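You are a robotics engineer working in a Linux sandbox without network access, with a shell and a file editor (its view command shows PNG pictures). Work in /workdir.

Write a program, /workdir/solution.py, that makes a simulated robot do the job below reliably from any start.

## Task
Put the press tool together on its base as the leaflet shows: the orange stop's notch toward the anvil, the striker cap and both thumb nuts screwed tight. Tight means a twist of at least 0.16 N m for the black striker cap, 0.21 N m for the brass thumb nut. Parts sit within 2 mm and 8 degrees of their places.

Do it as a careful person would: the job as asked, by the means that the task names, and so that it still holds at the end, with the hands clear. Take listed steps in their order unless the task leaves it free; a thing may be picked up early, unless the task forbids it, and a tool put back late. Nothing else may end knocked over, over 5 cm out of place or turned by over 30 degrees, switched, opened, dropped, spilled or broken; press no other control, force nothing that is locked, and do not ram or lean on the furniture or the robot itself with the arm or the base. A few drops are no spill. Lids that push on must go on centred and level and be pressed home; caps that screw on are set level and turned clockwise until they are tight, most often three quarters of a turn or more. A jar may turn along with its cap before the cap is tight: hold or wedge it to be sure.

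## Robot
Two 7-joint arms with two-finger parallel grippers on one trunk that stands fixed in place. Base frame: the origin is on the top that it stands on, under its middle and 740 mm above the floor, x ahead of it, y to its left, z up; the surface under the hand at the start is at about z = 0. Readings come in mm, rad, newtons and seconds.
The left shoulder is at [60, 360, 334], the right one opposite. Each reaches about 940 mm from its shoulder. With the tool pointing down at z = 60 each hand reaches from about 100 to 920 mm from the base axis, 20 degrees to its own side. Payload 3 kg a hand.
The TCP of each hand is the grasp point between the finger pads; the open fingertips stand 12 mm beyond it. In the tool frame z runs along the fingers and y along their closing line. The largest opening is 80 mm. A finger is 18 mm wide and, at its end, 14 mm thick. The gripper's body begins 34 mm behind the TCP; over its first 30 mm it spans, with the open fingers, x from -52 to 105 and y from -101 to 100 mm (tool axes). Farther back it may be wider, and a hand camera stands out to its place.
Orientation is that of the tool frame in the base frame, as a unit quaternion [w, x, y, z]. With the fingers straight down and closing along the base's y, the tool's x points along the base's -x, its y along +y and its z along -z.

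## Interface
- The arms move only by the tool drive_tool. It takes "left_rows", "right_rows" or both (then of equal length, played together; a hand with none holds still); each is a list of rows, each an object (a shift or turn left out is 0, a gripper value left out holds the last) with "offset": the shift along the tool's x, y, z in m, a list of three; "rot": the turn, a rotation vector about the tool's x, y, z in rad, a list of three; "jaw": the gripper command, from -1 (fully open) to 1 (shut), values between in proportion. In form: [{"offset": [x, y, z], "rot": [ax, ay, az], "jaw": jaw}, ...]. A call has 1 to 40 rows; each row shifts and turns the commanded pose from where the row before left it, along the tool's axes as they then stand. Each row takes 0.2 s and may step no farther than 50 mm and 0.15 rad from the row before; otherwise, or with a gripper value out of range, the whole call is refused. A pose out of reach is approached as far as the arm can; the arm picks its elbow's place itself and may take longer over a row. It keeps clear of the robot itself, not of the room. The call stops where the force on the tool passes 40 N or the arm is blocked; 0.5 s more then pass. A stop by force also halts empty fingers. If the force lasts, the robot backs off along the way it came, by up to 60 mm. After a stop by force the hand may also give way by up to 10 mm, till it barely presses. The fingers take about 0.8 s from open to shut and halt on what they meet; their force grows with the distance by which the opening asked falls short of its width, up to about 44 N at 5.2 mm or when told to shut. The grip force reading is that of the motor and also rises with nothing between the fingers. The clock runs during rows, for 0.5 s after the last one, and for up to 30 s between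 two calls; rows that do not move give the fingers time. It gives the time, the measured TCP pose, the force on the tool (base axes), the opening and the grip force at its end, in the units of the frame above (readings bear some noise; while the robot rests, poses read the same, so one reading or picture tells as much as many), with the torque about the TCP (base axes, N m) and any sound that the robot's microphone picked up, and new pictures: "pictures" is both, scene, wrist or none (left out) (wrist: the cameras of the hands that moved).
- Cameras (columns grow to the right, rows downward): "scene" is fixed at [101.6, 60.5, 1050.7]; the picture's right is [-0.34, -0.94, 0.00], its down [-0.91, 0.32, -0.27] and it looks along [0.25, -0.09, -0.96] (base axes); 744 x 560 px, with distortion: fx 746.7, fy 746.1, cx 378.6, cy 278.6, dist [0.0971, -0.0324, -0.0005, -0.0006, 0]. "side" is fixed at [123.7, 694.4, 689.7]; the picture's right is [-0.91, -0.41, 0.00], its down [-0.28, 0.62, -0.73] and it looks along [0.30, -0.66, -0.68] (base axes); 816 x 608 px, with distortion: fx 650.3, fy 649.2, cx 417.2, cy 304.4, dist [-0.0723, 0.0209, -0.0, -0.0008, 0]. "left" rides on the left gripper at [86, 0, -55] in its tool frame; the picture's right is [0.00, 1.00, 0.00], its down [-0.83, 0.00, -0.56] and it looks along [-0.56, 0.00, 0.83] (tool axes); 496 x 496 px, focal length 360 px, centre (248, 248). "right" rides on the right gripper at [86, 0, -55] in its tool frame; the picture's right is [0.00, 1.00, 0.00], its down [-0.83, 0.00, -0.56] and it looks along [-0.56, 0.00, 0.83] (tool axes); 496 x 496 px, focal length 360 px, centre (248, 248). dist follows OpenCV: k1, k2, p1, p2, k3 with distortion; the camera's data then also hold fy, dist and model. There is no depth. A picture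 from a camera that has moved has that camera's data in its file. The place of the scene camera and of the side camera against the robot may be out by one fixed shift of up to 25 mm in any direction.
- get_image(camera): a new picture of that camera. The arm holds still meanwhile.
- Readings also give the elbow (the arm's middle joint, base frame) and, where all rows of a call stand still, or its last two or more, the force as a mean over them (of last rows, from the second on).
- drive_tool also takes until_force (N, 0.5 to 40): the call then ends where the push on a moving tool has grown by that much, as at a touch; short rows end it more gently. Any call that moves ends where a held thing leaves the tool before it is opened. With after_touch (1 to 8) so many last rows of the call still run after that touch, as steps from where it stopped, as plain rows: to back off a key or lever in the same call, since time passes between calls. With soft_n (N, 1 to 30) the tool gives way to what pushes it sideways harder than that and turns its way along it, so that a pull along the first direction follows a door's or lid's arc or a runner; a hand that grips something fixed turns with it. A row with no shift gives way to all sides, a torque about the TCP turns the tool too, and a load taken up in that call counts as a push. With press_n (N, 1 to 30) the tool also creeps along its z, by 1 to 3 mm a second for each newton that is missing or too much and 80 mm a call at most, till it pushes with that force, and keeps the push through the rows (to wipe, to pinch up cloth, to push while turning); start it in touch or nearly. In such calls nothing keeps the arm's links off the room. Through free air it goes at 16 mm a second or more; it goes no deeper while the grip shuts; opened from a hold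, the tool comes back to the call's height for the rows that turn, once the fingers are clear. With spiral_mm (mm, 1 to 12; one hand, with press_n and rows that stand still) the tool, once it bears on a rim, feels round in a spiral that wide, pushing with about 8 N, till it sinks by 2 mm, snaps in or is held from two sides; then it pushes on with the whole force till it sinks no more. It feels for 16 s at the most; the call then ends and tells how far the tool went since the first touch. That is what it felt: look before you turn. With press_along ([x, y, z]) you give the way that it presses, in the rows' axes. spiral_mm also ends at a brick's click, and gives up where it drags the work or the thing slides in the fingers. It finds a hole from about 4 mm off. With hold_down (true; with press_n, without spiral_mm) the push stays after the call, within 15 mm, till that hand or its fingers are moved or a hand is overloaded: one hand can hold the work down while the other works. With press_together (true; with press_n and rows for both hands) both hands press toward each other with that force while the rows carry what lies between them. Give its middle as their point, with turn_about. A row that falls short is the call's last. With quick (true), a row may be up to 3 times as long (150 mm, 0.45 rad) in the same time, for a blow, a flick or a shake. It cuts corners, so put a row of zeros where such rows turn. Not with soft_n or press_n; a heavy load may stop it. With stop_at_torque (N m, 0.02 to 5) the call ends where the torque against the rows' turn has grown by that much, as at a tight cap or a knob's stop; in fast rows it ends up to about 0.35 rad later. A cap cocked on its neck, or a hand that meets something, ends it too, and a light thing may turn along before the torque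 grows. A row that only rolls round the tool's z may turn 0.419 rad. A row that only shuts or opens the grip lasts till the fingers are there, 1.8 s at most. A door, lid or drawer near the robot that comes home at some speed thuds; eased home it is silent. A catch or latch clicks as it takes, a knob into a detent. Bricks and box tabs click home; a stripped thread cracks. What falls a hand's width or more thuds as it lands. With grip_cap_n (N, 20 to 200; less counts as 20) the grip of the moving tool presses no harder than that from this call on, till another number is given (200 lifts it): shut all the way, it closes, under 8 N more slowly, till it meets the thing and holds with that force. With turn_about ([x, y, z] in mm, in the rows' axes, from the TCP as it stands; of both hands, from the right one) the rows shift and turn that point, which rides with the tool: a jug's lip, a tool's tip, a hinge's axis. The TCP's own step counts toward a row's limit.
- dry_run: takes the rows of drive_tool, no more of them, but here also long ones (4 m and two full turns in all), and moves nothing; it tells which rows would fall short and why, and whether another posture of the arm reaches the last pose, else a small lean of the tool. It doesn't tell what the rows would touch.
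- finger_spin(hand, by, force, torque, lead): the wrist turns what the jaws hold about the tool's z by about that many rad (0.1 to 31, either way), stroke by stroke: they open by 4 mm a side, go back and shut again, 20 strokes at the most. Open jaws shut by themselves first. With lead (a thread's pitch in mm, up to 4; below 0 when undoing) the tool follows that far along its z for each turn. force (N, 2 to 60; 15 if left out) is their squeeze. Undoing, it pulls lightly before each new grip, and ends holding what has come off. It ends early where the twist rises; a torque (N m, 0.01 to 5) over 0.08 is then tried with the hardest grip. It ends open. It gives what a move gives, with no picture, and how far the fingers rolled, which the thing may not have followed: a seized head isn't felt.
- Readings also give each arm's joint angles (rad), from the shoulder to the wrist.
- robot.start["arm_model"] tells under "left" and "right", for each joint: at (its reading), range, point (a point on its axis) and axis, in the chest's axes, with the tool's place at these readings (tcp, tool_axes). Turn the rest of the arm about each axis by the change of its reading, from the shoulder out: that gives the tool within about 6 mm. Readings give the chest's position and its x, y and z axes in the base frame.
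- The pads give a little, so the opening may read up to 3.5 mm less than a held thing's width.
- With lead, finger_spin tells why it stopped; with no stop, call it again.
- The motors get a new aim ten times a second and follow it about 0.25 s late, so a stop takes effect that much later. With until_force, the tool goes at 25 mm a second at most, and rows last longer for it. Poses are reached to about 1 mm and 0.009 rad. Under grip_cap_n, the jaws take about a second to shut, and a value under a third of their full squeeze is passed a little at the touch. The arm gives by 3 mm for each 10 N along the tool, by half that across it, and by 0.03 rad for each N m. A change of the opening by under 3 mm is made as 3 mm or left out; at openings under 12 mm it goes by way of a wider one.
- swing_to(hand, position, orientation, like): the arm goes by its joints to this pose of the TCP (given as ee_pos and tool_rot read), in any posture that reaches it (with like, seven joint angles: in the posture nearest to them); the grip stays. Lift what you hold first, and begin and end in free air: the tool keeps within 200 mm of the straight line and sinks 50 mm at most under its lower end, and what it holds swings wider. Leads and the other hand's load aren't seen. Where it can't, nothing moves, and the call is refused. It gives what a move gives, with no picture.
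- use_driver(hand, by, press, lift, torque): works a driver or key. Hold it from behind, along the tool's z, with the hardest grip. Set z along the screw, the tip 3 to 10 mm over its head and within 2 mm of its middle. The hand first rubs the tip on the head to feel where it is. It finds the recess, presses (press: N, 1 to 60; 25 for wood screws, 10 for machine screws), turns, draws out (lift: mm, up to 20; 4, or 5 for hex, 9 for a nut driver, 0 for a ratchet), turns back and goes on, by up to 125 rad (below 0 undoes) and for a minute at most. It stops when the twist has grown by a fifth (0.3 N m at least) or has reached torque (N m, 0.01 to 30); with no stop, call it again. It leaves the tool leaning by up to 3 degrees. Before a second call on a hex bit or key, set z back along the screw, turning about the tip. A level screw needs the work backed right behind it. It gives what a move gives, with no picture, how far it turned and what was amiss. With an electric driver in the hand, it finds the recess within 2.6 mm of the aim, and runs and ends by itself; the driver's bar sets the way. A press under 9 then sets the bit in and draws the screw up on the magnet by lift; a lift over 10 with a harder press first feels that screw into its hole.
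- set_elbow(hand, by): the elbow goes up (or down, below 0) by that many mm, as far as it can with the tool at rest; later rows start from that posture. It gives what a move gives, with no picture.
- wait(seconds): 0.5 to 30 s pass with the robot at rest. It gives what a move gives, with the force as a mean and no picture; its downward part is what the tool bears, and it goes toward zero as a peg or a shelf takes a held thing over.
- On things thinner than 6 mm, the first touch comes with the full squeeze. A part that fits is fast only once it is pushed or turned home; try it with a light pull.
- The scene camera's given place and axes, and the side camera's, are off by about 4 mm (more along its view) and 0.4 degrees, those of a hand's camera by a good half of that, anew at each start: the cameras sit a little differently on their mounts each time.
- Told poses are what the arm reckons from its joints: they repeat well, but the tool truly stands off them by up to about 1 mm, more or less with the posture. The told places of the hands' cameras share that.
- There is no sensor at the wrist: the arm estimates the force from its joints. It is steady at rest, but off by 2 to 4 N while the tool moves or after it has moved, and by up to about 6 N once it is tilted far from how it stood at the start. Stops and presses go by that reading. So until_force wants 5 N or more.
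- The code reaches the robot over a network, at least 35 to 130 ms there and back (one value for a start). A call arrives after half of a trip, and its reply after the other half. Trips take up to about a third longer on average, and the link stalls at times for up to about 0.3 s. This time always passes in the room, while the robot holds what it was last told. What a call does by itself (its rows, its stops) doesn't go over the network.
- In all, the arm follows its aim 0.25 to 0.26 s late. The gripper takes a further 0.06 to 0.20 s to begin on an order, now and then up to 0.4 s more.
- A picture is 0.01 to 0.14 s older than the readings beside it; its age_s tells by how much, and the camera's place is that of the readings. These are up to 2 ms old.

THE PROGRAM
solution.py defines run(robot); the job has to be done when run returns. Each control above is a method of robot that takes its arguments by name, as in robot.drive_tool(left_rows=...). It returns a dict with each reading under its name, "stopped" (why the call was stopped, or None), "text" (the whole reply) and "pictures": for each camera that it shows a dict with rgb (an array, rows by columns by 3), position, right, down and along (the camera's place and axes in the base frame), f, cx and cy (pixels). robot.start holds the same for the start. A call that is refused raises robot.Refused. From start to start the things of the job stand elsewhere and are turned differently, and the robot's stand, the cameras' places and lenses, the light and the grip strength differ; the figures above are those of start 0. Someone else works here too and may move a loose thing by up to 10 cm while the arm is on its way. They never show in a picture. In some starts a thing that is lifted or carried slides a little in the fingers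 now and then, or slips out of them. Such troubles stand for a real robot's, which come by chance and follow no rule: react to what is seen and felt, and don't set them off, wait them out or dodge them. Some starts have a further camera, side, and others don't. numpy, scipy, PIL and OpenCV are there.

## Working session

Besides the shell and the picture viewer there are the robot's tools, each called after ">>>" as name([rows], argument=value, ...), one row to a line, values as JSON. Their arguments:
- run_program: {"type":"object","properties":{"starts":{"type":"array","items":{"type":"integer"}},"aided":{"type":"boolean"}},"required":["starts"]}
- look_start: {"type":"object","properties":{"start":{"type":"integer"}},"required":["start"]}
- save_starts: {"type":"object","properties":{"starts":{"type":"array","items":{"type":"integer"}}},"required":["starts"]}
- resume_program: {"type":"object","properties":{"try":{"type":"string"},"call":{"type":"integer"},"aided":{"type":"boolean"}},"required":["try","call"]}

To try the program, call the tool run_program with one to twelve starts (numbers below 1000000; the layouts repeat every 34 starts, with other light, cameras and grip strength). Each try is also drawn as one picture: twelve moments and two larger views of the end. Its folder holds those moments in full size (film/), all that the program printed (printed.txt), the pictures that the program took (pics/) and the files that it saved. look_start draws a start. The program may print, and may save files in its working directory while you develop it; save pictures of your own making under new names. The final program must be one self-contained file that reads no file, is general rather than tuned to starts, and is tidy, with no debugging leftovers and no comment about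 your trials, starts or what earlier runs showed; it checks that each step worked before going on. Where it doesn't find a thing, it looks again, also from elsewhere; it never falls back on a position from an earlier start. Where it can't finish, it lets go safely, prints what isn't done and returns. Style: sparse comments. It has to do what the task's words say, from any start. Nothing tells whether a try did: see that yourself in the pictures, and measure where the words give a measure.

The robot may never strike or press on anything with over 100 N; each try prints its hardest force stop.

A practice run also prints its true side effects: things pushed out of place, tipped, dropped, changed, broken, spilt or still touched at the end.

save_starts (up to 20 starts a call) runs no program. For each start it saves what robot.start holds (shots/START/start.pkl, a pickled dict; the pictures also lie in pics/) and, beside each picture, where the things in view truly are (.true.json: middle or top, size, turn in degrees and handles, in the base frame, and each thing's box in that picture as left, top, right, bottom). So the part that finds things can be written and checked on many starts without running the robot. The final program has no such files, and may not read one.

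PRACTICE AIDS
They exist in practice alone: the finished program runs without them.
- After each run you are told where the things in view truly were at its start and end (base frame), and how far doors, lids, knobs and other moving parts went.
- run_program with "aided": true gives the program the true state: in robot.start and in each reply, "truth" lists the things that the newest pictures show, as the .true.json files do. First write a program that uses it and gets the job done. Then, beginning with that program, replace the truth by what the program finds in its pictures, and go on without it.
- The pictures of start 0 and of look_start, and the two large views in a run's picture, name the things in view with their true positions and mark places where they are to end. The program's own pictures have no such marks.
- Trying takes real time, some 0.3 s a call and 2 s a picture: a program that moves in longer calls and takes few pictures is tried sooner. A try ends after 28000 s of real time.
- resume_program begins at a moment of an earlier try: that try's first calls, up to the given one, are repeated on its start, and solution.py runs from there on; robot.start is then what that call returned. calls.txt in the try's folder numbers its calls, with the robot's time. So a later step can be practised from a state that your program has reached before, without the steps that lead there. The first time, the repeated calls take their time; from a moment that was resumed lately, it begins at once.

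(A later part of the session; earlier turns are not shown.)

```bash
cd /workdir; cat src/30_picture.py src/50_find.py
```

```text
# ---------------------------------------------------------------- pictures and edge fitting

def sample(image, pixels, outside=0):
    """Image values at pixel positions of any batch shape."""
    flat = pixels.reshape(-1, 2).astype(np.float32)
    count = len(flat)
    flat = np.resize(flat, (count // 1024 + 1, 1024, 2))
    values = cv2.remap(image, flat, None, cv2.INTER_LINEAR, borderValue=(outside,) * 4)
    return values.reshape((-1,) + image.shape[2:])[:count].reshape(pixels.shape[:-1] + image.shape[2:])


def told_place(data):
    return Pose(data["position"], Rotation.from_matrix(np.c_[data["right"], data["down"], data["along"]]).as_matrix())


class Picture:
    """A camera picture with its colours taken relative to the green table top."""

    def __init__(self, data, place, table=None):
        self.place = place
        self.focal, self.centre = data["f"], vec(data["cx"], data["cy"]) - 0.5
        rgb = np.asarray(data["rgb"], np.float32)
        self.size = vec(*rgb.shape[1::-1])
        self.blockers = []
        coarse = np.dstack(np.meshgrid(*[np.arange(1.5, n, 4) for n in self.size]))
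        self.floor = self.onto(coarse, 0.0)
        self.open = self.rays(coarse)[..., 2] < -0.15
        smooth = cv2.GaussianBlur(rgb, (0, 0), 1.0)
        self.table = self.table_colour(smooth, table)
        log = np.log((smooth + 8) / (self.table + 8))
        self.colours = cv2.merge([log[..., 0] - log[..., 1], log[..., 2] - log[..., 1], log[..., 1]])
        r, g, b = cv2.split(cv2.GaussianBlur(rgb, (0, 0), 0.8) / self.table)
        channels = cv2.merge([(r + g + b) / 3, 1.5 * (r - g), 1.5 * (b - g)])
        dx, dy = (cv2.Scharr(channels, -1, *order) / 32 for order in ((1, 0), (0, 1)))
        self.tensor = cv2.merge([(dx * dx).sum(2), (dx * dy).sum(2), (dy * dy).sum(2)])

    def table_colour(self, smooth, known):
        colours = smooth[2::4, 2::4][self.open & (self.floor[..., 0] > -60) & (self.floor[..., 0] < 700)]
        chroma = np.log((colours[:, [0, 2]] + 8) / (colours[:, 1:2] + 8))
        if known is None:
            green = (chroma.mean(1) < -0.08) & (np.abs(chroma[:, 0] - chroma[:, 1]) < 0.25)
        else:
            green = np.linalg.norm(chroma - np.log((known[[0, 2]] + 8) / (known[1] + 8)), axis=1) < 0.06
        green &= colours[:, 1] > 50
        self.sees_table = green.sum() > 300
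        if not self.sees_table:
            return vec(135, 148, 127).astype(np.float32) if known is None else known
        level = np.median(colours[green, 1])
        red, blue = (level + 8) * np.exp(np.median(chroma[green], 0)) - 8
        return vec(red, level, blue).astype(np.float32)

    def project(self, points):
        local = (points - self.place.pos) @ self.place.rot
        depth = local[..., 2:]
        plane = np.where(depth > 0.3 * np.linalg.norm(local, axis=-1, keepdims=True),
                         local[..., :2] / np.maximum(depth, 1e-3), 9.0)
        return plane * self.focal + self.centre

    def rays(self, pixels):
        plane = (np.asarray(pixels, float) - self.centre) / self.focal
        return np.concatenate([plane, np.ones_like(plane[..., :1])], -1) @ self.place.rot.T

    def onto(self, pixels, z):
        """Where the pixels' rays meet a level plane."""
        rays = self.rays(pixels)
        return self.place.pos + rays * (z - self.place.pos[2]) / np.minimum(rays[..., 2:], -1e-3)

    def inside(self, pixels, margin=3):
        return ((pixels > margin) & (pixels < self.size - 1 - margin)).all(-1)

    def without(self, *things):
        """The same picture, leaving out of account whatever these things hide."""
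        view = copy.copy(self)
        for thing in things:
            hidden = thing.hides(self.floor.reshape(-1, 3), self.place.pos).reshape(self.open.shape)
            if hidden.any():
                view.blockers, view.open = view.blockers + [thing], view.open & ~hidden
        return view

    def shows(self, points):
        """Which points lie in the frame and behind nothing."""
        shown = self.inside(self.project(points))
        for thing in self.blockers if shown.any() else ():
            shown &= ~thing.hides(points, self.place.pos)
        return shown

    def mm_per_pixel(self, point):
        return max((point - self.place.pos) @ self.place.rot[:, 2], 1.0) / self.focal

    def edge_strength(self, pixels, normals):
        """Colour change across the given edge normals, less the change along them."""
        xx, xy, yy = np.moveaxis(sample(self.tensor, pixels), -1, 0)
        nx, ny = normals[..., 0], normals[..., 1]
        across = np.maximum(xx * nx * nx + 2 * xy * nx * ny + yy * ny * ny, 0)
        return np.sqrt(across) - np.sqrt(np.maximum(xx + yy - across, 0))

    def edges_of(self, shape, pose):
        """The visible edge points of a shape, their pixels and their normals in the picture."""
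        points, tangents = shape.edges(pose.inverse()(self.place.pos))
        points, tangents = pose(points), tangents @ pose.rot.T
        shown = self.shows(points)
        points, tangents = points[shown], tangents[shown]
        pixels = self.project(points)
        along = unit(self.project(points + 0.1 * tangents) - pixels)
        return points, pixels, np.c_[along[:, 1], -along[:, 0]]

    def find_edges(self, pixels, normals, reach):
        """Offsets in pixels to the nearest strong edges along the normals, and a weight for each."""
        steps = np.arange(-reach, reach + 0.01, 0.5)
        profile = self.edge_strength(pixels[:, None] + steps[:, None] * normals[:, None], normals[:, None])
        left, peak, right = profile[:, :-2], profile[:, 1:-1], profile[:, 2:]
        merit = np.where((peak >= left) & (peak > right), np.sqrt(np.clip(peak, 0, 0.25)), 0)
        merit = merit * np.exp(-0.5 * (steps[1:-1] / (0.6 * reach)) ** 2)
        best = np.arange(len(pixels)), merit.argmax(1)
        left, peak, right = left[best], peak[best], right[best]
        offset = steps[1:-1][best[1]] + 0.25 * (left - right) / np.minimum(left - 2 * peak + right, -1e-6)
        weight = np.clip((peak - 0.008) / 0.03, 0, 1) * (merit[best] > 0)
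        return np.where(weight > 0, offset, 0), weight


def freedoms(shifts=(), turns=()):
    """Directions in which a fit may move a thing, each scaled by how far it is likely to go."""
    return np.array([np.r_[s, 0, 0, 0] for s in shifts] + [np.r_[0, 0, 0, t] for t in turns], float).T


def on_table(shape, spread=20.0):
    return freedoms(spread * np.eye(3)[:2], [] if shape.round else [UP * spread / shape.radius])


class Fit:
    """Moves a shape until its edges lie on edges of the pictures.

    `share` is the part of the visible edge points that found an edge, `count` their number
    and `error` the likely error along each freedom, as a part of its scale.
    """

    def __init__(self, shape, pose, pictures, free, reaches, pivot=None, anchor=None):
        pivot = shape.height / 2 * UP if pivot is None else pivot
        anchor = anchor or pose
        centre = anchor(pivot)
        state = np.linalg.pinv(free) @ np.r_[pose(pivot) - centre, to_rotvec(pose.rot @ anchor.rot.T)]
        for reach in np.repeat(reaches, 2):
            rows, offsets, weights = [], [], []
            for picture in pictures:
                points, pixels, normals = picture.edges_of(shape, pose)
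                offset, weight = picture.find_edges(pixels, normals, reach)
                slope = np.stack([((picture.project(points + 0.1 * e) - pixels) * normals).sum(1) * 10 for e in np.eye(3)], 1)
                rows.append(np.c_[slope, np.cross(points - pose(pivot), slope)] @ free)
                offsets.append(offset)
                weights.append(weight)
            rows, offsets, weights = map(np.concatenate, (rows, offsets, weights))
            step = np.zeros(len(state))
            for scale in reach * vec(0.5, 0.35, 0.25, 0.25):
                trust = weights / (1 + ((offsets - rows @ step) / scale) ** 2) ** 2 / (2 * scale) ** 2
                normal = rows.T @ (rows * trust[:, None]) + np.eye(len(state))
                step = np.linalg.solve(normal, rows.T @ (trust * offsets) - state)
            state += step
            change = free @ state
            rot = from_rotvec(change[3:]) @ anchor.rot
            pose = Pose(centre + change[:3] - rot @ pivot, rot)
        self.pose, self.count = pose, len(offsets)
        self.share = (np.minimum(2 * weights, 1) * (np.abs(offsets - rows @ step) < 1.1)).sum() / max(self.count, 1)
        self.error = np.sqrt(np.diag(np.linalg.inv(normal)))


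def slide(shape, pose, pictures, shifts):
    """The pose after that shift, of those given, which lays the shape's edges best on the pictures' edges."""
    total = -1e-3 * np.linalg.norm(shifts, axis=1)
    for picture in pictures:
        points, _, normals = picture.edges_of(shape, pose)
        every = len(points) // 90 + 1
        points, normals = points[::every], normals[::every]
        strength = picture.edge_strength(picture.project(points + shifts[:, None]), normals)
        total += np.tanh(strength / 0.04).sum(1)
    return pose.moved(shifts[total.argmax()])


def grid(radius, step, axes=np.eye(3)[:2]):
    line = np.arange(-int(radius / step), int(radius / step) + 1) * step
    cells = np.stack(np.meshgrid(*[line] * len(axes)), -1).reshape(-1, len(axes))
    return cells[np.linalg.norm(cells, axis=1) <= radius] @ np.asarray(axes)


# ---------------------------------------------------------------- finding things

def ramp(values, zero, one):
    return np.clip((values - zero) / (one - zero), 0, 1)


# Tints rate a colour from 0 to 1; r, b and light are log ratios, all 0 for the table's green.
def green(r, b, light):
    return ramp(np.hypot(r, b), 0.085, 0.045) * ramp(light, -1.1, -0.8)


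def steel(r, b, light):
    return ramp(r + b, 0.08, 0.15) * ramp(np.hypot(r - 0.12, b - 0.11), 0.2, 0.12) * ramp(light, -0.75, -0.5)


def brass(r, b, light):
    return ramp(-b - 1.3 * r + 0.5 * np.maximum(light, 0), 0.0, 0.15) * ramp(-b, 0.08, 0.2) * ramp(r, 0.58, 0.46)


def orange(r, b, light):
    return ramp(r + 0.5 * np.maximum(light, 0), 0.45, 0.55) * ramp(b / np.maximum(r, 0.1), -0.45, -0.7)


def red(r, b, light):
    return ramp(r, 0.5, 0.8) * ramp(b / np.maximum(r, 0.1), -0.5, -0.3)


def blue(r, b, light):
    return ramp(b - r, 0.15, 0.35)


def black(r, b, light):
    dark = np.maximum(ramp(light, -0.7, -0.95), ramp(light, -0.2, -0.45) * ramp(b, 0.06, 0.1))
    return dark * ramp(np.hypot(r - 0.05, b - 0.1), 0.3, 0.2)


def wood(r, b, light):
    return ramp(np.hypot(r - 0.35, b + 0.19), 0.22, 0.13)


def paper(r, b, light):
    return (1 - green(r, b, light)) * ramp(light, -0.8, -0.5)


class Look:
    """How a kind of thing shows from above: its tint, the part that bears it and the height of that."""

    def __init__(self, tint, level, face=None, foot=0.0):
        self.tint, self.level, self.face, self.foot = tint, level, face, foot

    def unlike_surroundings(self, *colour):
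        return np.maximum(self.tint(*colour), 0.4 * (1 - green(*colour)))


LOOKS = {
    "leaflet": Look(paper, 0, Shape([Solid(210, 55, 0, -1, 0, y=55)])),
    "base": Look(steel, 24, Shape([Solid(85, 52, 6, 22, 24)])),
    "plate": Look(red, 13, foot=8), "stripper": Look(steel, 8, foot=14), "stop": Look(orange, 11),
    "rack": Look(wood, 7), "block": Look(wood, 19), "anvil": Look(brass, 15), "nut": Look(brass, 13),
    "cap": Look(black, 15), "collar": Look(black, 18), "spring": Look(blue, 22),
    "punch": Look(steel, 67, Shape([drum(9.9, 66, 67)])), "dowel": Look(steel, 34, Shape([drum(3.9, 33, 34)])),
}


class Patch:
    """A level rectangle of square cells on which pictures are laid; rows run along y."""

    def __init__(self, low, high, step):
        self.low, self.step = np.array(low[:2], float), step
        self.size = tuple(int(n) + 1 for n in (np.array(high[:2]) - self.low) / step)
        self.x, self.y = (self.low[i] + step * np.arange(self.size[i]) for i in (0, 1))

    def lay(self, picture, image, z):
        scale = image.shape[1] / picture.size[0]
        lens = np.diag([picture.focal * scale] * 2 + [1.0])
        lens[:2, 2] = (picture.centre + 0.5) * scale - 0.5
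        cells = np.c_[self.step * np.eye(3)[:, :2], np.r_[self.low, z] - picture.place.pos]
        return cv2.warpPerspective(image.astype(np.float32), lens @ picture.place.rot.T @ cells, self.size,
                                   flags=cv2.INTER_LINEAR | cv2.WARP_INVERSE_MAP)

    def fuse(self, pictures, tints, z):
        """Whether any picture shows each cell, and the means of tints over those that do."""
        sums = np.zeros((1 + len(tints),) + self.size[::-1], np.float32)
        for picture in pictures:
            rows, columns = np.nonzero(self.lay(picture, picture.open, z) > 0.9)
            away = (self.x[columns] - picture.place.pos[0]) ** 2 + (self.y[rows] - picture.place.pos[1]) ** 2
            share = (1e5 / (away + picture.place.pos[2] ** 2)) ** 2
            colour = self.lay(picture, picture.colours, z)[rows, columns].T
            sums[:, rows, columns] += [share] + [share * tint(*colour) for tint in tints]
        seen = sums[0] > 0.01
        return seen, *(seen * sums[1:] / np.maximum(sums[0], 0.01))


def candidates(kind, pictures, low, high, count):
    """Poses within a rectangle where the kind's tint fills its outline and ends there, best first."""
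    look = LOOKS[kind]
    face = look.face or SHAPES[kind]
    step = max(face.radius / (25 if kind == "rack" else 14), min(face.radius / 4, 3.0))
    margin = face.radius + 5 * step
    patch = Patch(np.subtract(low, margin), np.add(high, margin), step)
    _, like, unlike = patch.fuse(pictures, [look.tint, look.unlike_surroundings], look.foot + look.level)
    line = np.arange(-int(margin / step), int(margin / step) + 1) * step
    cells = np.dstack(np.meshgrid(line, line) + (np.full((len(line),) * 2, look.level - 0.5),))
    yaws = [0.0] if face.round else -np.pi / 2 + np.arange(-5, 6) * 0.07 if kind == "leaflet" else np.arange(0, np.pi, 0.105)
    size = [fft.next_fast_len(n, real=True) for n in like.shape]
    spectra = fft.rfft2(np.float32([like, -unlike]), size)
    scores = []
    for yaw in yaws:
        away = face.distance(cells @ rot_z(yaw))[::-1, ::-1]
        kernels = np.float32([mask / mask.sum() for mask in (away < 0, (away > step) & (away < 3.5 * step))])
        score = fft.irfft2((spectra * fft.rfft2(kernels, size)).sum(0), size)
        scores.append(np.roll(score, -(len(line) // 2), (0, 1))[:like.shape[0], :like.shape[1]])
    best, which = np.max(scores, 0), np.argmax(scores, 0)
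    best *= (patch.x > low[0]) & (patch.x < high[0]) & (patch.y[:, None] > low[1]) & (patch.y[:, None] < high[1])
    found, least = [], max(0.08, 0.25 * best.max())
    while len(found) < count and best.max() > least:
        row, column = np.unravel_index(best.argmax(), best.shape)
        found.append(flat_pose(patch.x[column], patch.y[row], look.foot, yaws[which[row, column]]))
        best[np.hypot(patch.x - patch.x[column], patch.y[:, None] - patch.y[row]) < max(0.8 * face.radius, 24)] = 0
    return found


def tint_shares(kind, pose, pictures):
    """How much of the kind's tint lies within its outline, how little of it looks like bare table
    round it, and how many whole views of it that rests on."""
    look, shape = LOOKS[kind], SHAPES[kind]
    face = look.face if look.face and kind != "leaflet" else shape
    inverse, size = pose.inverse(), np.hypot(face.radius, face.height / 2) + 8
    within, around, views = [[]], [[]], 0.0
    for picture in pictures:
        eye = picture.place.pos
        points = pose(np.mean([s.centre for s in face.solids], 0)) + grid(size, size / 16, picture.place.rot.T[:2])
        shown = picture.shows(points + 0.3 * size * unit(eye - points))
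        if shown.any():
            inner, close, near = (face.hides(inverse(2 * points - eye), inverse(eye), grow) for grow in (-0.4, 2, 8))
            colour = sample(picture.colours, picture.project(points))
            within.append(look.tint(*colour[inner & shown].T))
            around.append(look.unlike_surroundings(*colour[near & ~close & shown].T))
            views += (inner & shown).sum() / max(inner.sum(), 1)
    return *(values.sum() / max(len(values), 1) for values in map(np.concatenate, (within, around))), views


class Sighting(Thing):
    """A thing fitted to pictures from a guess of its pose, with a score from 0 to 1.

    The guess is first slid by up to `spread` along the given axes, level ones if there are none.
    """

    def __init__(self, kind, guess, pictures, spread=8.0, free=None, axes=np.eye(3)[:2], pivot=None):
        shape = SHAPES[kind]
        views = sorted(((len(p.edges_of(shape, guess)[0]) / np.linalg.norm(p.place.pos - guess.pos) ** 2, p)
                        for p in pictures), key=lambda view: -view[0])
        pictures = [p for worth, p in views[:3] if worth >= 0.1 * views[0][0]]
        fine = max(pictures[0].mm_per_pixel(guess(shape.height * UP)), 0.2)
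        guess = slide(shape, guess, pictures, grid(spread, max(1.5 * fine, spread / 12 * (len(axes) > 1)), axes))
        reaches = (5, 3, 2.5) if shape.round else (np.clip(spread / fine, 8, 16), 8, 5, 3, 2.5)
        self.fit = Fit(shape, guess, pictures, on_table(shape) if free is None else free, reaches, pivot)
        super().__init__(kind, self.fit.pose, 1.0 + 1.5 * fine)
        self.cover = self.fit.count / max(len(shape.edges(self.pose.inverse()(pictures[0].place.pos))[0]), 1)
        self.tinted, self.crowded, _ = tint_shares(kind, self.pose, pictures)
        self.score = self.fit.share * ramp(self.tinted - 0.7 * self.crowded, 0, 0.5) * ramp(self.cover, 0, 0.6)


def plate_sighting(kind, guess, pictures, spread):
    """The best fit of a plate that lies level on the rack or the table, or else aslant with an edge on the table."""
    slab = SHAPES[kind].solids[0]
    top, foot = guess(slab.z1 * UP), slab.outline(8.0)[0]
    sight = min((p.place.pos - top for p in pictures), key=np.linalg.norm)

    def laid(rot, z):
        pose = Pose(top - rot @ (slab.z1 * UP), rot)
        return pose.moved((z - pose(foot)[:, 2].min()) * sight / sight[2])

    tries = [Sighting(kind, laid(rot_z(guess.yaw), z), pictures, spread) for z in (RACK_TOP, 0)]
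    for roll, pitch in itertools.product((-0.3, 0, 0.3), (-0.13, 0, 0.13)) if max(t.score for t in tries) < 0.8 else ():
        start = laid(rot_z(guess.yaw) @ rot_y(pitch) @ rot_x(roll), 0 if roll or pitch else 6)
        slant = Sighting(kind, start, pictures, spread, freedoms(15 * np.eye(3), 0.3 * np.eye(3)))
        lowest = slant.pose(foot)[:, 2].min()
        slant.pose = slant.pose.moved(max(-lowest, 0) * sight / sight[2])
        slant.score *= (0.9 if kind == "plate" else 0.8) * (0.8 + 0.2 * ramp(abs(lowest), 8, 3))
        tries.append(slant)
    return max(tries, key=lambda t: t.score)


def held_sighting(load, picture):
    """The best fit of a part in the fingers, which can only have slid or pivoted between the pads."""
    across, closing, along = picture.tool.rot.T
    pivot = load.pose.inverse().pos

    def fitted(guess, give):
        return Sighting(load.kind, guess, [picture], 0.0, freedoms([give * across, 4 * along], [0.05 * closing]), pivot=pivot)

    seen = fitted(picture.tool @ load.pose, 0.7)
    if seen.fit.share < (0.85 if load.shape.radius > 50 else 0.45):
        shifts = grid(11, 0.5, [across * (1 if load.shape.round else 3), along])
        guesses = (slide(load.shape, picture.tool @ Pose(rot=rot_y(turn)) @ load.pose, [picture], shifts)
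                   for turn in np.arange(-5, 6) * 0.14)
        moved = max((fitted(guess, 2.0) for guess in guesses), key=lambda t: t.fit.share * ramp(t.tinted, 0, 0.5))
        if moved.fit.share > seen.fit.share + 0.15:
            return moved
    return seen


def best_sighting(kind, guess, pictures):
    """The best fit near a guess, over the ways in which the kind may lie there."""
    if kind == "leaflet":
        return Sighting(kind, guess @ Pose(rot=rot_x(LEAFLET_LEAN)), pictures, 35.0)
    if kind in ("plate", "stripper"):
        return plate_sighting(kind, guess, pictures, 10.0)
    turns = (0, np.pi) if kind in ("base", "stop", "block") else (0,)
    tries = [Sighting(kind, guess @ flat_pose(0, 0, 0, turn), pictures) for turn in turns]
    if kind == "stop" and max(t.score for t in tries) < 0.6:
        tries += [Sighting(kind, guess @ flat_pose(0, 0, 0, turn + off), pictures, 20.0)
                  for turn in turns for off in (-0.25, 0, 0.25)]
    return max(tries, key=lambda t: t.score)


def dowels_in(block, pictures):
    tries = [Sighting("dowel", block.pose @ flat_pose(x, 0, 6), pictures, 3.0) for x in BLOCK_HOLES]
    return sorted((t for t in tries if t.tinted > 0.3), key=lambda t: -t.tinted)


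STOCK = (("leaflet", "leaflet"), ("base",), ("plate",), ("stripper",), ("block",), ("rack",), ("stop",),
         ("anvil", "nut", "nut"), ("cap", "collar", "collar"), ("spring", "spring"), ("punch",), ("dowel", "dowel"))


def inventory(room, pictures, wanted):
    """Adds wanted things to the room, large ones first so that they explain what lies behind them."""
    floor = np.concatenate([p.floor[p.open][:, :2] for p in pictures] + [np.zeros((0, 2))])
    low = np.maximum(floor.min(0, initial=1e3), (-50, room.right_wall))
    high = np.minimum(floor.max(0, initial=-1e3), (room.back_wall, 720))
    pictures = [p.without(*room.things) for p in pictures if (low < high).all()]
    for group in STOCK if pictures else ():
        count = sum(wanted[kind] for kind in set(group))
        seen = [best_sighting(kind, pose, pictures) for kind in set(group) - {"dowel"} if wanted[kind]
                for pose in candidates(kind, pictures, low, high, count + 1)]
        seen = sorted((s for s in seen if s.score > 0.35), key=lambda s: -s.score)
        if "dowel" in group and count:
            seen = [dowel for block in room.of("block") for dowel in dowels_in(block, pictures)]
        found = []
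        for thing in seen:
            if wanted[thing.kind] and all(np.linalg.norm(thing.middle - t.middle) > 20 for t in found):
                wanted[thing.kind] -= 1
                found.append(thing)
        room.things += found
        pictures = [p.without(*found) for p in pictures]


def leaflet_stand(leaflet):
    steps = [Solid(210, 100 - y / 2, 0, 0, (y - 4) * np.tan(LEAFLET_LEAN), y=100 + y / 2) for y in (35, 70, 105, 135)]
    return fixture(steps, flat_pose(*leaflet.pose.pos, leaflet.pose.yaw), 6.0)


def clutter(room, pictures):
    """Boxes round whatever else covers the table."""
    patch = Patch((120, room.right_wall + 25), (room.back_wall - 40, 720), 4.0)
    seen, bare = patch.fuse([p.without(*room.things) for p in pictures], [green], 15.0)
    covered = cv2.morphologyEx(np.uint8(seen & (bare < 0.15)), cv2.MORPH_OPEN, np.ones((6, 6)))
    boxes = map(cv2.minAreaRect, cv2.findContours(covered, cv2.RETR_EXTERNAL, cv2.CHAIN_APPROX_SIMPLE)[0])
    return [Thing("clutter", flat_pose(*(patch.low + patch.step * vec(*middle)), 0, np.radians(angle)), 4.0,
                  Shape([Solid(*(patch.step * vec(*size) / 2), 0, 0, 45)])) for middle, size, angle in boxes]


def table_reach(pictures, axis, known):
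    """How far beyond what is known the green top reaches, toward the back (axis 0) or the right (axis 1)."""
    patch = Patch(*(((known - 30, -1100), (900, 700)) if axis == 0 else ((0, known - 500), (680, known + 30))), 5.0)
    seen, value = patch.fuse(pictures, [green], 0.0)
    share = value.sum(axis) / np.maximum(seen.sum(axis), 25)
    places, share = (patch.x, share) if axis == 0 else (patch.y[::-1], share[::-1])
    ends = np.flatnonzero(share < (0.12, 0.3)[axis])
    return places[max(ends[0] - 1, 0)] if len(ends) else places[-1]


def sweep(rig, shift=0.0):
    """Pictures of the whole top from the hand cameras."""
    left, right = rig.hands
    count = int((400 - rig.room.right_wall) / 290)
    pictures = []
    for k, y in enumerate(np.linspace(rig.room.right_wall + 190, 310, count + 1) + shift):
        for x, bearing in ((170, np.pi), (490, 0))[::1 - 2 * (k % 2)]:
            pictures += rig.look_at(vec(x, y, 0), 440, bearing + shift / 200, [left if y > 60 else right])
    return pictures


def survey(rig):
    """Finds where the top ends, keeping high above whatever may stand on it; returns its pictures."""
    room, right = rig.room, rig.hands[1]
    room.right_wall = min(room.right_wall, right.pose.pos[1] - 110)
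    for hand in rig.hands:
        hand.picture(rig.robot.start["pictures"][hand.name])
        hand.shift(max(370 - hand.pose.pos[2], 0) * UP, gap=OPEN)
    room.things = [fixture([Solid(200, 1500, 0, 0, 290)], flat_pose(640, 0), 0),
                   fixture([Solid(500, 1500, 0, 0, 130)], flat_pose(300, 0), 0)]
    pictures = []
    for _ in range(4):
        known = room.right_wall
        pictures += rig.look_at(vec(380, known + 30, 0), 440, -np.pi / 2, [right])
        room.right_wall = min(known, table_reach(pictures, 1, known))
        if room.right_wall > known - 170:
            break
    pictures += sweep(rig)
    room.back_wall = max(room.back_wall, table_reach(pictures, 0, room.back_wall))
    room.things = []
    return pictures
```

```bash
cd /workdir; cat dev/rep.py; grep -v "^  #" runs/015_start83/log.txt | awk '/seat:dowel/{f=1} f' | cut -c1-220 | sed -n 8,90p
```

```text
import sys,glob,re
for d in sorted(glob.glob(f'/workdir/runs/{sys.argv[1]}*'),key=lambda d:int(d.split('start')[1])):
    L=open(d+'/log.txt').read().split('\n'); n=int(d.split('start')[1]); last=''; ev=[]
    for l in L:
        m=re.match(r'  #(\d+) t([\d.]+)',l)
        if m: last=m[1]; t=m[2]
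        if 'left the tool' in l: ev.append(f'#{last} SLIP')
        elif l.startswith('!!'): ev.append(f'#{last} '+l[3:].replace('; trying again','')[:int(sys.argv[2]) if len(sys.argv)>2 else 80])
        elif l.startswith(('> put_down','> find_near','> find_lost','> relocate','< NO ROUTE','> reseat')): ev.append(l[2:11])
        elif 'REFUSED' in l: ev.append('refused')
    out=[]
    for e in ev:
        k=re.sub(r'#\d+ ','',e)
        if out and out[-1][0]==k: out[-1][2]+=1
        else: out.append([k,e,1])
    print(f'== {n} (L{n%34}) t={t} calls={last}:',' | '.join(e+(f' x{c}' if c>1 else '') for _,e,c in out)[:1100])
< find_base -> True <base [ 314.6 -437.7   60.8] tilt 0 s0.63 sh0.63 n340 t0.88 c0.03 err [-0.4  0.3 -0.2] true tilt 0> 0.1s
< height_over_seat -> -0.06 <dowel [ 350.8 -414.    30.9] tilt 0 s0.67 sh0.72 n58 t1.00 c0.76 err [-0.2  0.  -0.1] true tilt 0> <dowel [ 350.8 -414.    30.9] tilt 0 s0.67 sh0.72 n58 t1.00 c0.76 err [-0.2  0.  -0.1] true 
< direct_pick -> [leg(right 1.1 gap 30) grip(8 1.4 askew 0.0) leg(right 0.6 gap 16)] 0.7s
> pick <dowel [ 278.2 -689.3   23. ] tilt 0 s0.74 sh0.74 n128 t0.92 c0.40 err [ 0.2  0.7 -0. ] true tilt 0> leg(right 1.1 gap 30) grip(8 1.4 askew 0.0) leg(right 0.6 gap 16)
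< find_part -> True <dowel [ 278.3 -689.8   23. ] tilt 0 s0.77 sh0.77 n52 t1.00 c0.31 err [ 0.3  0.2 -0. ] true tilt 0> 0.1s
< find_part -> True <dowel [ 277.  -688.2   23. ] tilt 0 s0.88 sh0.88 n58 t1.00 c0.31 err [-1.   1.8 -0. ] true tilt 0> 0.1s
> deliver right seat:dowel
< HELD dowel true-grasp [ 1.4  0.  -1.4] tilt 1 seen-true [-0.7 -0.   0.6] tilt 2 sh 0.81
< find_load -> True 0.0s
< find_base -> True <base [ 314.9 -437.8   60.8] tilt 0 s0.73 sh0.82 n302 t0.90 c0.04 err [-0.1  0.2 -0.2] true tilt 0> 0.1s
< HELD dowel true-grasp [ 1.3 -0.2 -0.9] tilt 2 seen-true [-0.9  0.2  0.2] tilt 1 sh 0.91
< find_load -> True 0.0s
< insert -> True 0.0s
< find_base -> True <base [ 315.2 -437.9   60.8] tilt 0 s0.76 sh0.86 n303 t0.88 c0.05 err [ 0.2  0.1 -0.2] true tilt 0> 0.1s
< height_over_seat -> -0.10 <dowel [ 351.1 -462.1   30.9] tilt 0 s0.69 sh0.69 n60 t1.00 c0.65 err [ 0.1 -0.1 -0.1] true tilt 0> <dowel [ 351.1 -462.1   30.9] tilt 0 s0.69 sh0.69 n60 t1.00 c0.65 err [ 0.1 -0.1 -0.1] true 
< direct_pick -> [leg(right 2.0 gap 80.0) grip(72 0.0 askew 0.0) leg(right 3.5 gap 80)] 0.6s
> pick <stop [ 481.1 -379.1    6. ] tilt 0 s0.83 sh0.83 n274 t0.88 c0.01 err [ 0.1 -1.1  0. ] true tilt 0> leg(right 2.0 gap 80.0) grip(72 0.0 askew 0.0) leg(right 3.5 gap 80)
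< find_part -> True <stop [ 481.3 -378.5    6. ] tilt 0 s0.85 sh0.85 n137 t0.93 c0.00 err [ 0.3 -0.5  0. ] true tilt 0> 0.1s
< find_part -> True <stop [ 481.5 -378.2    6. ] tilt 0 s0.75 sh0.75 n137 t0.96 c0.08 err [ 0.5 -0.2  0. ] true tilt 0> 0.1s
> deliver right seat:stop
!! the right arm was stopped on its way: stopped (right hand): the held thing left the tool; the commanded pose is now the measured one; trying again
> recover
> find_lost stop
< inventory {'stop': 1} missing {} -1039.7 745.0 0.7s
     <stop [ 403.2 -474.7    6. ] tilt 0 s0.72 sh0.72 n137 t0.89 c0.02 err [-0.8  0.3  0. ] true tilt 180>
< direct_pick -> [leg(right 2.1 gap 44) grip(22 1.0 askew 0.0) leg(right 4.8 gap 30)] 0.8s
> pick <stop [ 403.2 -474.7    6. ] tilt 0 s0.72 sh0.72 n137 t0.89 c0.02 err [-0.8  0.3  0. ] true tilt 180> leg(right 2.1 gap 44) grip(22 1.0 askew 0.0) leg(right 4.8 gap 30)
< find_part -> True <stop [ 404.4 -474.5    6. ] tilt 0 s0.88 sh0.88 n137 t0.93 c0.04 err [0.4 0.5 0. ] true tilt 180> 0.1s
< find_part -> True <stop [ 404.1 -474.3    6. ] tilt 0 s0.60 sh0.60 n137 t0.96 c0.08 err [0.1 0.7 0. ] true tilt 180> 0.1s
!! the stop is not in the fingers; trying again
> recover
> find_lost stop
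< inventory {'stop': 1} missing {} -1039.7 745.0 1.5s
     <stop [ 429.6 -448.9    6. ] tilt 0 s0.74 sh0.74 n137 t0.88 c0.00 err [-1.4  0.1  0. ] true tilt 180>
< direct_pick -> [leg(right 0.6 gap 80.0) grip(72 0.0 askew 0.0) leg(right 3.6 gap 80)] 0.6s
> pick <stop [ 429.6 -448.9    6. ] tilt 0 s0.74 sh0.74 n137 t0.88 c0.00 err [-1.4  0.1  0. ] true tilt 180> leg(right 0.6 gap 80.0) grip(72 0.0 askew 0.0) leg(right 3.6 gap 80)
< find_part -> True <stop [ 430.9 -449.5    6. ] tilt 0 s0.91 sh0.91 n137 t0.94 c0.00 err [-0.1 -0.5  0. ] true tilt 180> 0.1s
< find_part -> True <stop [ 431.1 -449.6    6. ] tilt 0 s0.87 sh0.87 n137 t0.96 c0.03 err [ 0.1 -0.6  0. ] true tilt 180> 0.1s
> deliver right seat:stop
!! the right arm was stopped on its way: stopped (right hand): the held thing left the tool; the commanded pose is now the measured one; trying again
> recover
> find_lost stop
< inventory {'stop': 1} missing {} -1039.7 745.0 1.6s
     <stop [ 456.3 -451.7    6. ] tilt 0 s0.47 sh0.47 n137 t0.70 c0.03 err [-5.7 -5.7 -5. ] true tilt 90>
< direct_pick -> [leg(right 1.0 gap 44) grip(22 1.0 askew 0.0) leg(right 4.5 gap 30)] 1.3s
> pick <stop [ 456.3 -451.7    6. ] tilt 0 s0.47 sh0.47 n137 t0.70 c0.03 err [-5.7 -5.7 -5. ] true tilt 90> leg(right 1.0 gap 44) grip(22 1.0 askew 0.0) leg(right 4.5 gap 30)
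< find_part -> True <stop [ 459.6 -443.3    6. ] tilt 0 s0.36 sh0.36 n137 t0.57 c0.04 err [-2.4  2.7 -5. ] true tilt 90> 0.1s
< direct_pick -> [leg(right 0.3 gap 44) grip(22 1.0 askew 0.0) leg(right 4.5 gap 30)] 1.0s
> pick <stop [ 459.6 -443.3    6. ] tilt 0 s0.47 sh0.47 n137 t0.70 c0.03 err [-2.4  2.7 -5. ] true tilt 90> leg(right 0.3 gap 44) grip(22 1.0 askew 0.0) leg(right 4.5 gap 30)
< find_part -> True <stop [ 459.8 -443.8    6. ] tilt 0 s0.33 sh0.33 n137 t0.56 c0.05 err [-2.2  2.2 -5. ] true tilt 90> 0.1s
< find_part -> True <stop [ 460.3 -444.1    6. ] tilt 0 s0.30 sh0.30 n119 t0.64 c0.04 err [-1.7  1.9 -5. ] true tilt 90> 0.1s
!! the stop is not in the fingers; trying again
> recover
> find_lost stop
< inventory {'stop': 1} missing {} -1039.7 745.0 1.0s
     <stop [ 455.  -447.9    6. ] tilt 0 s0.49 sh0.49 n137 t0.71 c0.02 err [-5.  -4.9 -5. ] true tilt 90>
< direct_pick -> [leg(right 0.8 gap 44) grip(22 1.0 askew 0.0) leg(right 4.6 gap 30)] 1.0s
> pick <stop [ 455.  -447.9    6. ] tilt 0 s0.49 sh0.49 n137 t0.71 c0.02 err [-5.  -4.9 -5. ] true tilt 90> leg(right 0.8 gap 44) grip(22 1.0 askew 0.0) leg(right 4.6 gap 30)
< find_part -> True <stop [ 457.1 -440.1    6. ] tilt 0 s0.33 sh0.33 n137 t0.57 c0.05 err [-2.9  2.9 -5. ] true tilt 90> 0.1s
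< direct_pick -> [leg(right 0.3 gap 44) grip(22 1.0 askew 0.0) leg(right 4.5 gap 30)] 0.9s
> pick <stop [ 457.1 -440.1    6. ] tilt 0 s0.49 sh0.49 n137 t0.71 c0.02 err [-2.9  2.9 -5. ] true tilt 90> leg(right 0.3 gap 44) grip(22 1.0 askew 0.0) leg(right 4.5 gap 30)
< find_part -> True <stop [ 457.1 -440.2    6. ] tilt 0 s0.34 sh0.34 n137 t0.56 c0.05 err [-2.9  2.8 -5. ] true tilt 90> 0.1s
< find_part -> True <stop [ 457.5 -441.2    6. ] tilt 0 s0.28 sh0.28 n121 t0.62 c0.03 err [-2.5  1.8 -5. ] true tilt 90> 0.1s
!! the stop is not in the fingers; trying again
> recover
> find_lost stop
< inventory {'stop': 1} missing {} -1039.7 745.0 0.9s
     <stop [ 458.3 -445.7    6. ] tilt 0 s0.93 sh0.93 n137 t0.91 c0.00 err [-0.7 -0.7  0. ] true tilt 0>
< direct_pick -> [leg(right 0.5 gap 44) grip(22 1.0 askew 0.0) leg(right 4.6 gap 30)] 1.0s
> pick <stop [ 458.3 -445.7    6. ] tilt 0 s0.93 sh0.93 n137 t0.91 c0.00 err [-0.7 -0.7  0. ] true tilt 0> leg(right 0.5 gap 44) grip(22 1.0 askew 0.0) leg(right 4.6 gap 30)
< find_part -> True <stop [ 459.5 -445.1    6. ] tilt 0 s0.85 sh0.85 n137 t0.93 c0.00 err [ 0.5 -0.1  0. ] true tilt 0> 0.1s
< find_part -> True <stop [ 459.6 -445.1    6. ] tilt 0 s0.69 sh0.69 n137 t0.96 c0.05 err [ 0.6 -0.1  0. ] true tilt 0> 0.1s
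> deliver right seat:stop
!! the right arm finds no clear way; trying again
> recover
!! Giving up: the stop could not be put in its place
> finish
> put_down right
< direct_pick -> [leg(right 0.8 gap 80.0) grip(72 1.5 askew 0.0) leg(right 1.3 gap 80)] 0.6s
!! Not done: stop, collar, collar, stripper, spring, spring, plate, punch, cap, nut, nut
cpu 64.097152805
```

```bash
cd /workdir; grep -n -E "left the tool|not in the fingers" runs/015_start83/log.txt | head; awk '/#11[4-9] |#1[2-5][0-9] /' runs/015_start83/log.txt | cut -c1-170; for f in runs/01[2-5]_*/log.txt; do grep -B1 -H "the held thing left" $f | grep -v "!!" | grep "#" | cut -c6-150; done | sed 's/.log.txt//'
```

```text
185:  #112 t192.0 swing r [ 437.3 -483.7  194.6] F [1.3 0.  0.4] Tz -0.02 gap 18.9 0.1  the held thing left the tool; the commanded pose is now the  ['heard: thud']
186:!! the right arm was stopped on its way: stopped (right hand): the held thing left the tool; the commanded pose is now the measured one; trying again
213:!! the stop is not in the fingers; trying again
216:  #132 t226.9 drive r [ 422.6 -458.6   75. ] F [ 0.9 -0.7  0.1] Tz -0.02 gap 0.0 18.1 {'until_force': 20} the held thing left the tool; the commanded pose is now the  
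246:  #154 t260.6 swing r [ 469.6 -446.3   91.7] F [ 1.2 -0.6  0.9] Tz 0.0 gap 28.8 0.2  the held thing left the tool; the commanded pose is now the  
247:!! the right arm was stopped on its way: stopped (right hand): the held thing left the tool; the commanded pose is now the measured one; trying again
282:!! the stop is not in the fingers; trying again
321:  #205 t345.2 drive r [ 439.6 -456.4   74. ] F [-0.2 -0.4  0.1] Tz -0.05 gap 0.0 18.2  the held thing left the tool; the commanded pose is now the  
322:!! the stop is not in the fingers; trying again
  #114 t195.2 drive r [ 437.5 -483.8  194.6] F [ 1.6 -0.4  1.1] Tz -0.06 gap 79.9 0.0   
  #115 t197.5 swing r [ 326.6 -547.6  259.4] F [ 0.9 -0.3  0.5] Tz -0.03 gap 79.9 0.0   
  #116 pic right
  #117 t201.5 swing r [ 501.2 -594.4  258.8] F [ 0.4 -0.6  1.4] Tz -0.02 gap 79.9 0.1   
  #118 pic right
  #119 t208.4 swing r [ 501.4 -372.8  259.2] F [-0.5 -0.9  0.9] Tz 0.12 gap 79.9 0.0   
  #120 pic right
  #121 t210.9 swing r [ 437.8 -344.9  275.9] F [0.3 0.1 1. ] Tz 0.06 gap 79.9 0.0   
  #122 pic right
  #123 t214.1 drive r [ 438.  -345.   275.9] F [-0.2  0.8  0.7] Tz -0.15 gap 44.0 0.1   
  #124 t218.4 swing r [ 421.5 -458.9   73.9] F [-0.2  0.   1.2] Tz -0.05 gap 44.0 0.0   
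  #125 pic right
  #126 t220.0 drive r [ 422.2 -458.4   39. ] F [ 0.3 -1.   1.3] Tz -0.09 gap 44.0 0.0   
  #127 t221.6 drive r [ 422.3 -458.7   14.2] F [ 0.4 -0.2  1.3] Tz -0.05 gap 44.0 0.1 {'until_force': 12}  
  #128 pic right
  #129 t223.6 drive r [ 422.2 -458.7   14.2] F [ 0.4 -0.3  1.4] Tz -0.04 gap 21.3 22.7   
  #130 t224.8 drive r [ 422.3 -458.4   73.9] F [ 0.7 -0.9 -0.3] Tz -0.02 gap 16.2 0.0   
  #131 t226.3 wait r [ 422.5 -458.4   73.9] F [ 0.7 -0.9 -0.3] Tz -0.02 gap 0.0 18.6 {'seconds': 1.0}  
  #132 t226.9 drive r [ 422.6 -458.6   75. ] F [ 0.9 -0.7  0.1] Tz -0.02 gap 0.0 18.1 {'until_force': 20} the held thing left the tool; the commanded pose is now the  
  #133 t228.3 drive r [ 422.5 -458.6   74.9] F [ 0.8 -0.7  0.1] Tz -0.03 gap 79.9 0.1   
  #134 t230.2 swing r [ 358.7 -569.1  258.9] F [ 0.5  1.2 -0.2] Tz -0.18 gap 79.9 0.2   
  #135 pic right
  #136 t232.4 swing r [ 486.9 -568.6  258.9] F [ 0.  -0.6  0.8] Tz -0.02 gap 79.9 0.1   
  #137 pic right
  #138 t236.9 swing r [ 528.5 -360.3  625.9] F [ 0.3 -1.1  0.1] Tz 0.08 gap 79.9 0.1   
  #139 t239.3 swing l [ 285.6 -321.   262.9] F [-1.4  0.2  1.7] Tz 0.14 gap 79.9 0.1   
  #140 t241.0 swing l [ 521.7 -286.   209.8] F [-1.2 -0.2  0.9] Tz 0.06 gap 79.9 0.1   
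  #141 pic left
  #142 t242.2 swing l [ 529.5 -273.2  222.4] F [-0.7 -0.8  0.7] Tz 0.01 gap 79.9 0.0   
  #143 pic left
  #144 t246.0 drive r [ 528.7 -360.3  625.8] F [-0.1 -1.2  0.3] Tz 0.05 gap 79.9 0.1   
  #145 t247.6 swing l [ 373.8 -321.7  268.7] F [-0.1 -0.2  1. ] Tz 0.01 gap 79.9 0.1   
  #146 t250.1 swing l [527.8 359.9 626.1] F [-1.  -1.3 -0.7] Tz -0.04 gap 79.9 0.0   
  #147 t252.7 swing r [ 428.7 -448.8   74.4] F [ 0.9 -0.4  1.2] Tz -0.15 gap 79.9 0.1   
  #148 pic right
  #149 t254.3 drive r [ 430.7 -449.3   38.8] F [ 0.  -0.7  0.1] Tz -0.01 gap 79.9 0.1   
  #150 t255.9 drive r [ 430.9 -449.5   14. ] F [ 0.5 -0.6  0.7] Tz 0.07 gap 79.9 0.2 {'until_force': 12}  
  #151 pic right
  #152 t257.8 drive r [ 430.9 -449.5   14.1] F [ 0.4 -0.7  0.7] Tz 0.06 gap 71.3 22.8   
  #153 t259.0 drive r [ 430.3 -449.5   74. ] F [ 0.3  0.  -0.3] Tz -0.1 gap 71.3 22.9   
  #154 t260.6 swing r [ 469.6 -446.3   91.7] F [ 1.2 -0.6  0.9] Tz 0.0 gap 28.8 0.2  the held thing left the tool; the commanded pose is now the  
  #155 t262.2 wait r [ 469.6 -445.8   91. ] F [ 0.4 -0.4  1.2] Tz -0.11 gap 0.0 16.9 {'seconds': 1.0}  
  #156 t264.6 drive r [ 469.4 -445.2  136.2] F [ 0.  -0.3 -0.6] Tz -0.16 gap 0.0 16.7 {'until_force': 20}  
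  #157 t266.0 drive r [ 469.4 -445.2  136. ] F [ 0.  -0.4 -0.5] Tz -0.17 gap 79.9 0.0   
  #158 t268.1 swing r [ 341.4 -445.6  258.7] F [ 0.3 -0.7 -0.5] Tz -0.04 gap 79.9 0.0   
  #159 pic right
012_start8:  #70 t158.4 drive r [222.4  78.2  71.8] F [ 1.  -2.6 -0.6] Tz -0.09 gap 0.0 34.4  the held thing left the tool; the commanded
015_start81-  #204 t327.3 drive l [ 366.  -182.5   31.9] F [-0.1 -1.   1.7] Tz 0.17 gap 25.4 28.6   
015_start81:  #205 t328.5 drive l [ 365.7 -182.6   91.7] F [ 1.6 -0.6 -1.3] Tz -0.14 gap 0.0 22.4  the held thing left the tool; the comm
015_start82-  #243 t355.0 swing l [ 220.  -173.4  121.8] F [-1.3  0.  -1.3] Tz -0.24 gap 25.2 24.1   
015_start82:  #244 t356.8 swing l [ 307.8 -204.   102.3] F [-2.   1.   0.5] Tz -0.18 gap 0.0 17.7  the held thing left the tool; the comm
015_start83:  #112 t192.0 swing r [ 437.3 -483.7  194.6] F [1.3 0.  0.4] Tz -0.02 gap 18.9 0.1  the held thing left the tool; the command
015_start83-  #131 t226.3 wait r [ 422.5 -458.4   73.9] F [ 0.7 -0.9 -0.3] Tz -0.02 gap 0.0 18.6 {'seconds': 1.0}  
015_start83:  #132 t226.9 drive r [ 422.6 -458.6   75. ] F [ 0.9 -0.7  0.1] Tz -0.02 gap 0.0 18.1 {'until_force': 20} the held thing left
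015_start83:  #154 t260.6 swing r [ 469.6 -446.3   91.7] F [ 1.2 -0.6  0.9] Tz 0.0 gap 28.8 0.2  the held thing left the tool; the comman
015_start83-  #204 t343.8 drive r [ 440.1 -456.9   13.8] F [0.3 0.  0.2] Tz 0.11 gap 11.9 22.9   
015_start83:  #205 t345.2 drive r [ 439.6 -456.4   74. ] F [-0.2 -0.4  0.1] Tz -0.05 gap 0.0 18.2  the held thing left the tool; the comm
015_start90-  #536 t742.9 drive r [384.3 -42.4  18.1] F [ 1.  -0.9  0.4] Tz 0.13 gap 29.1 42.1   
015_start90:  #537 t744.3 drive r [384.2 -42.6  78.1] F [ 1.1 -0.6 -0.6] Tz -0.1 gap 0.0 32.9  the held thing left the tool; the commande
```

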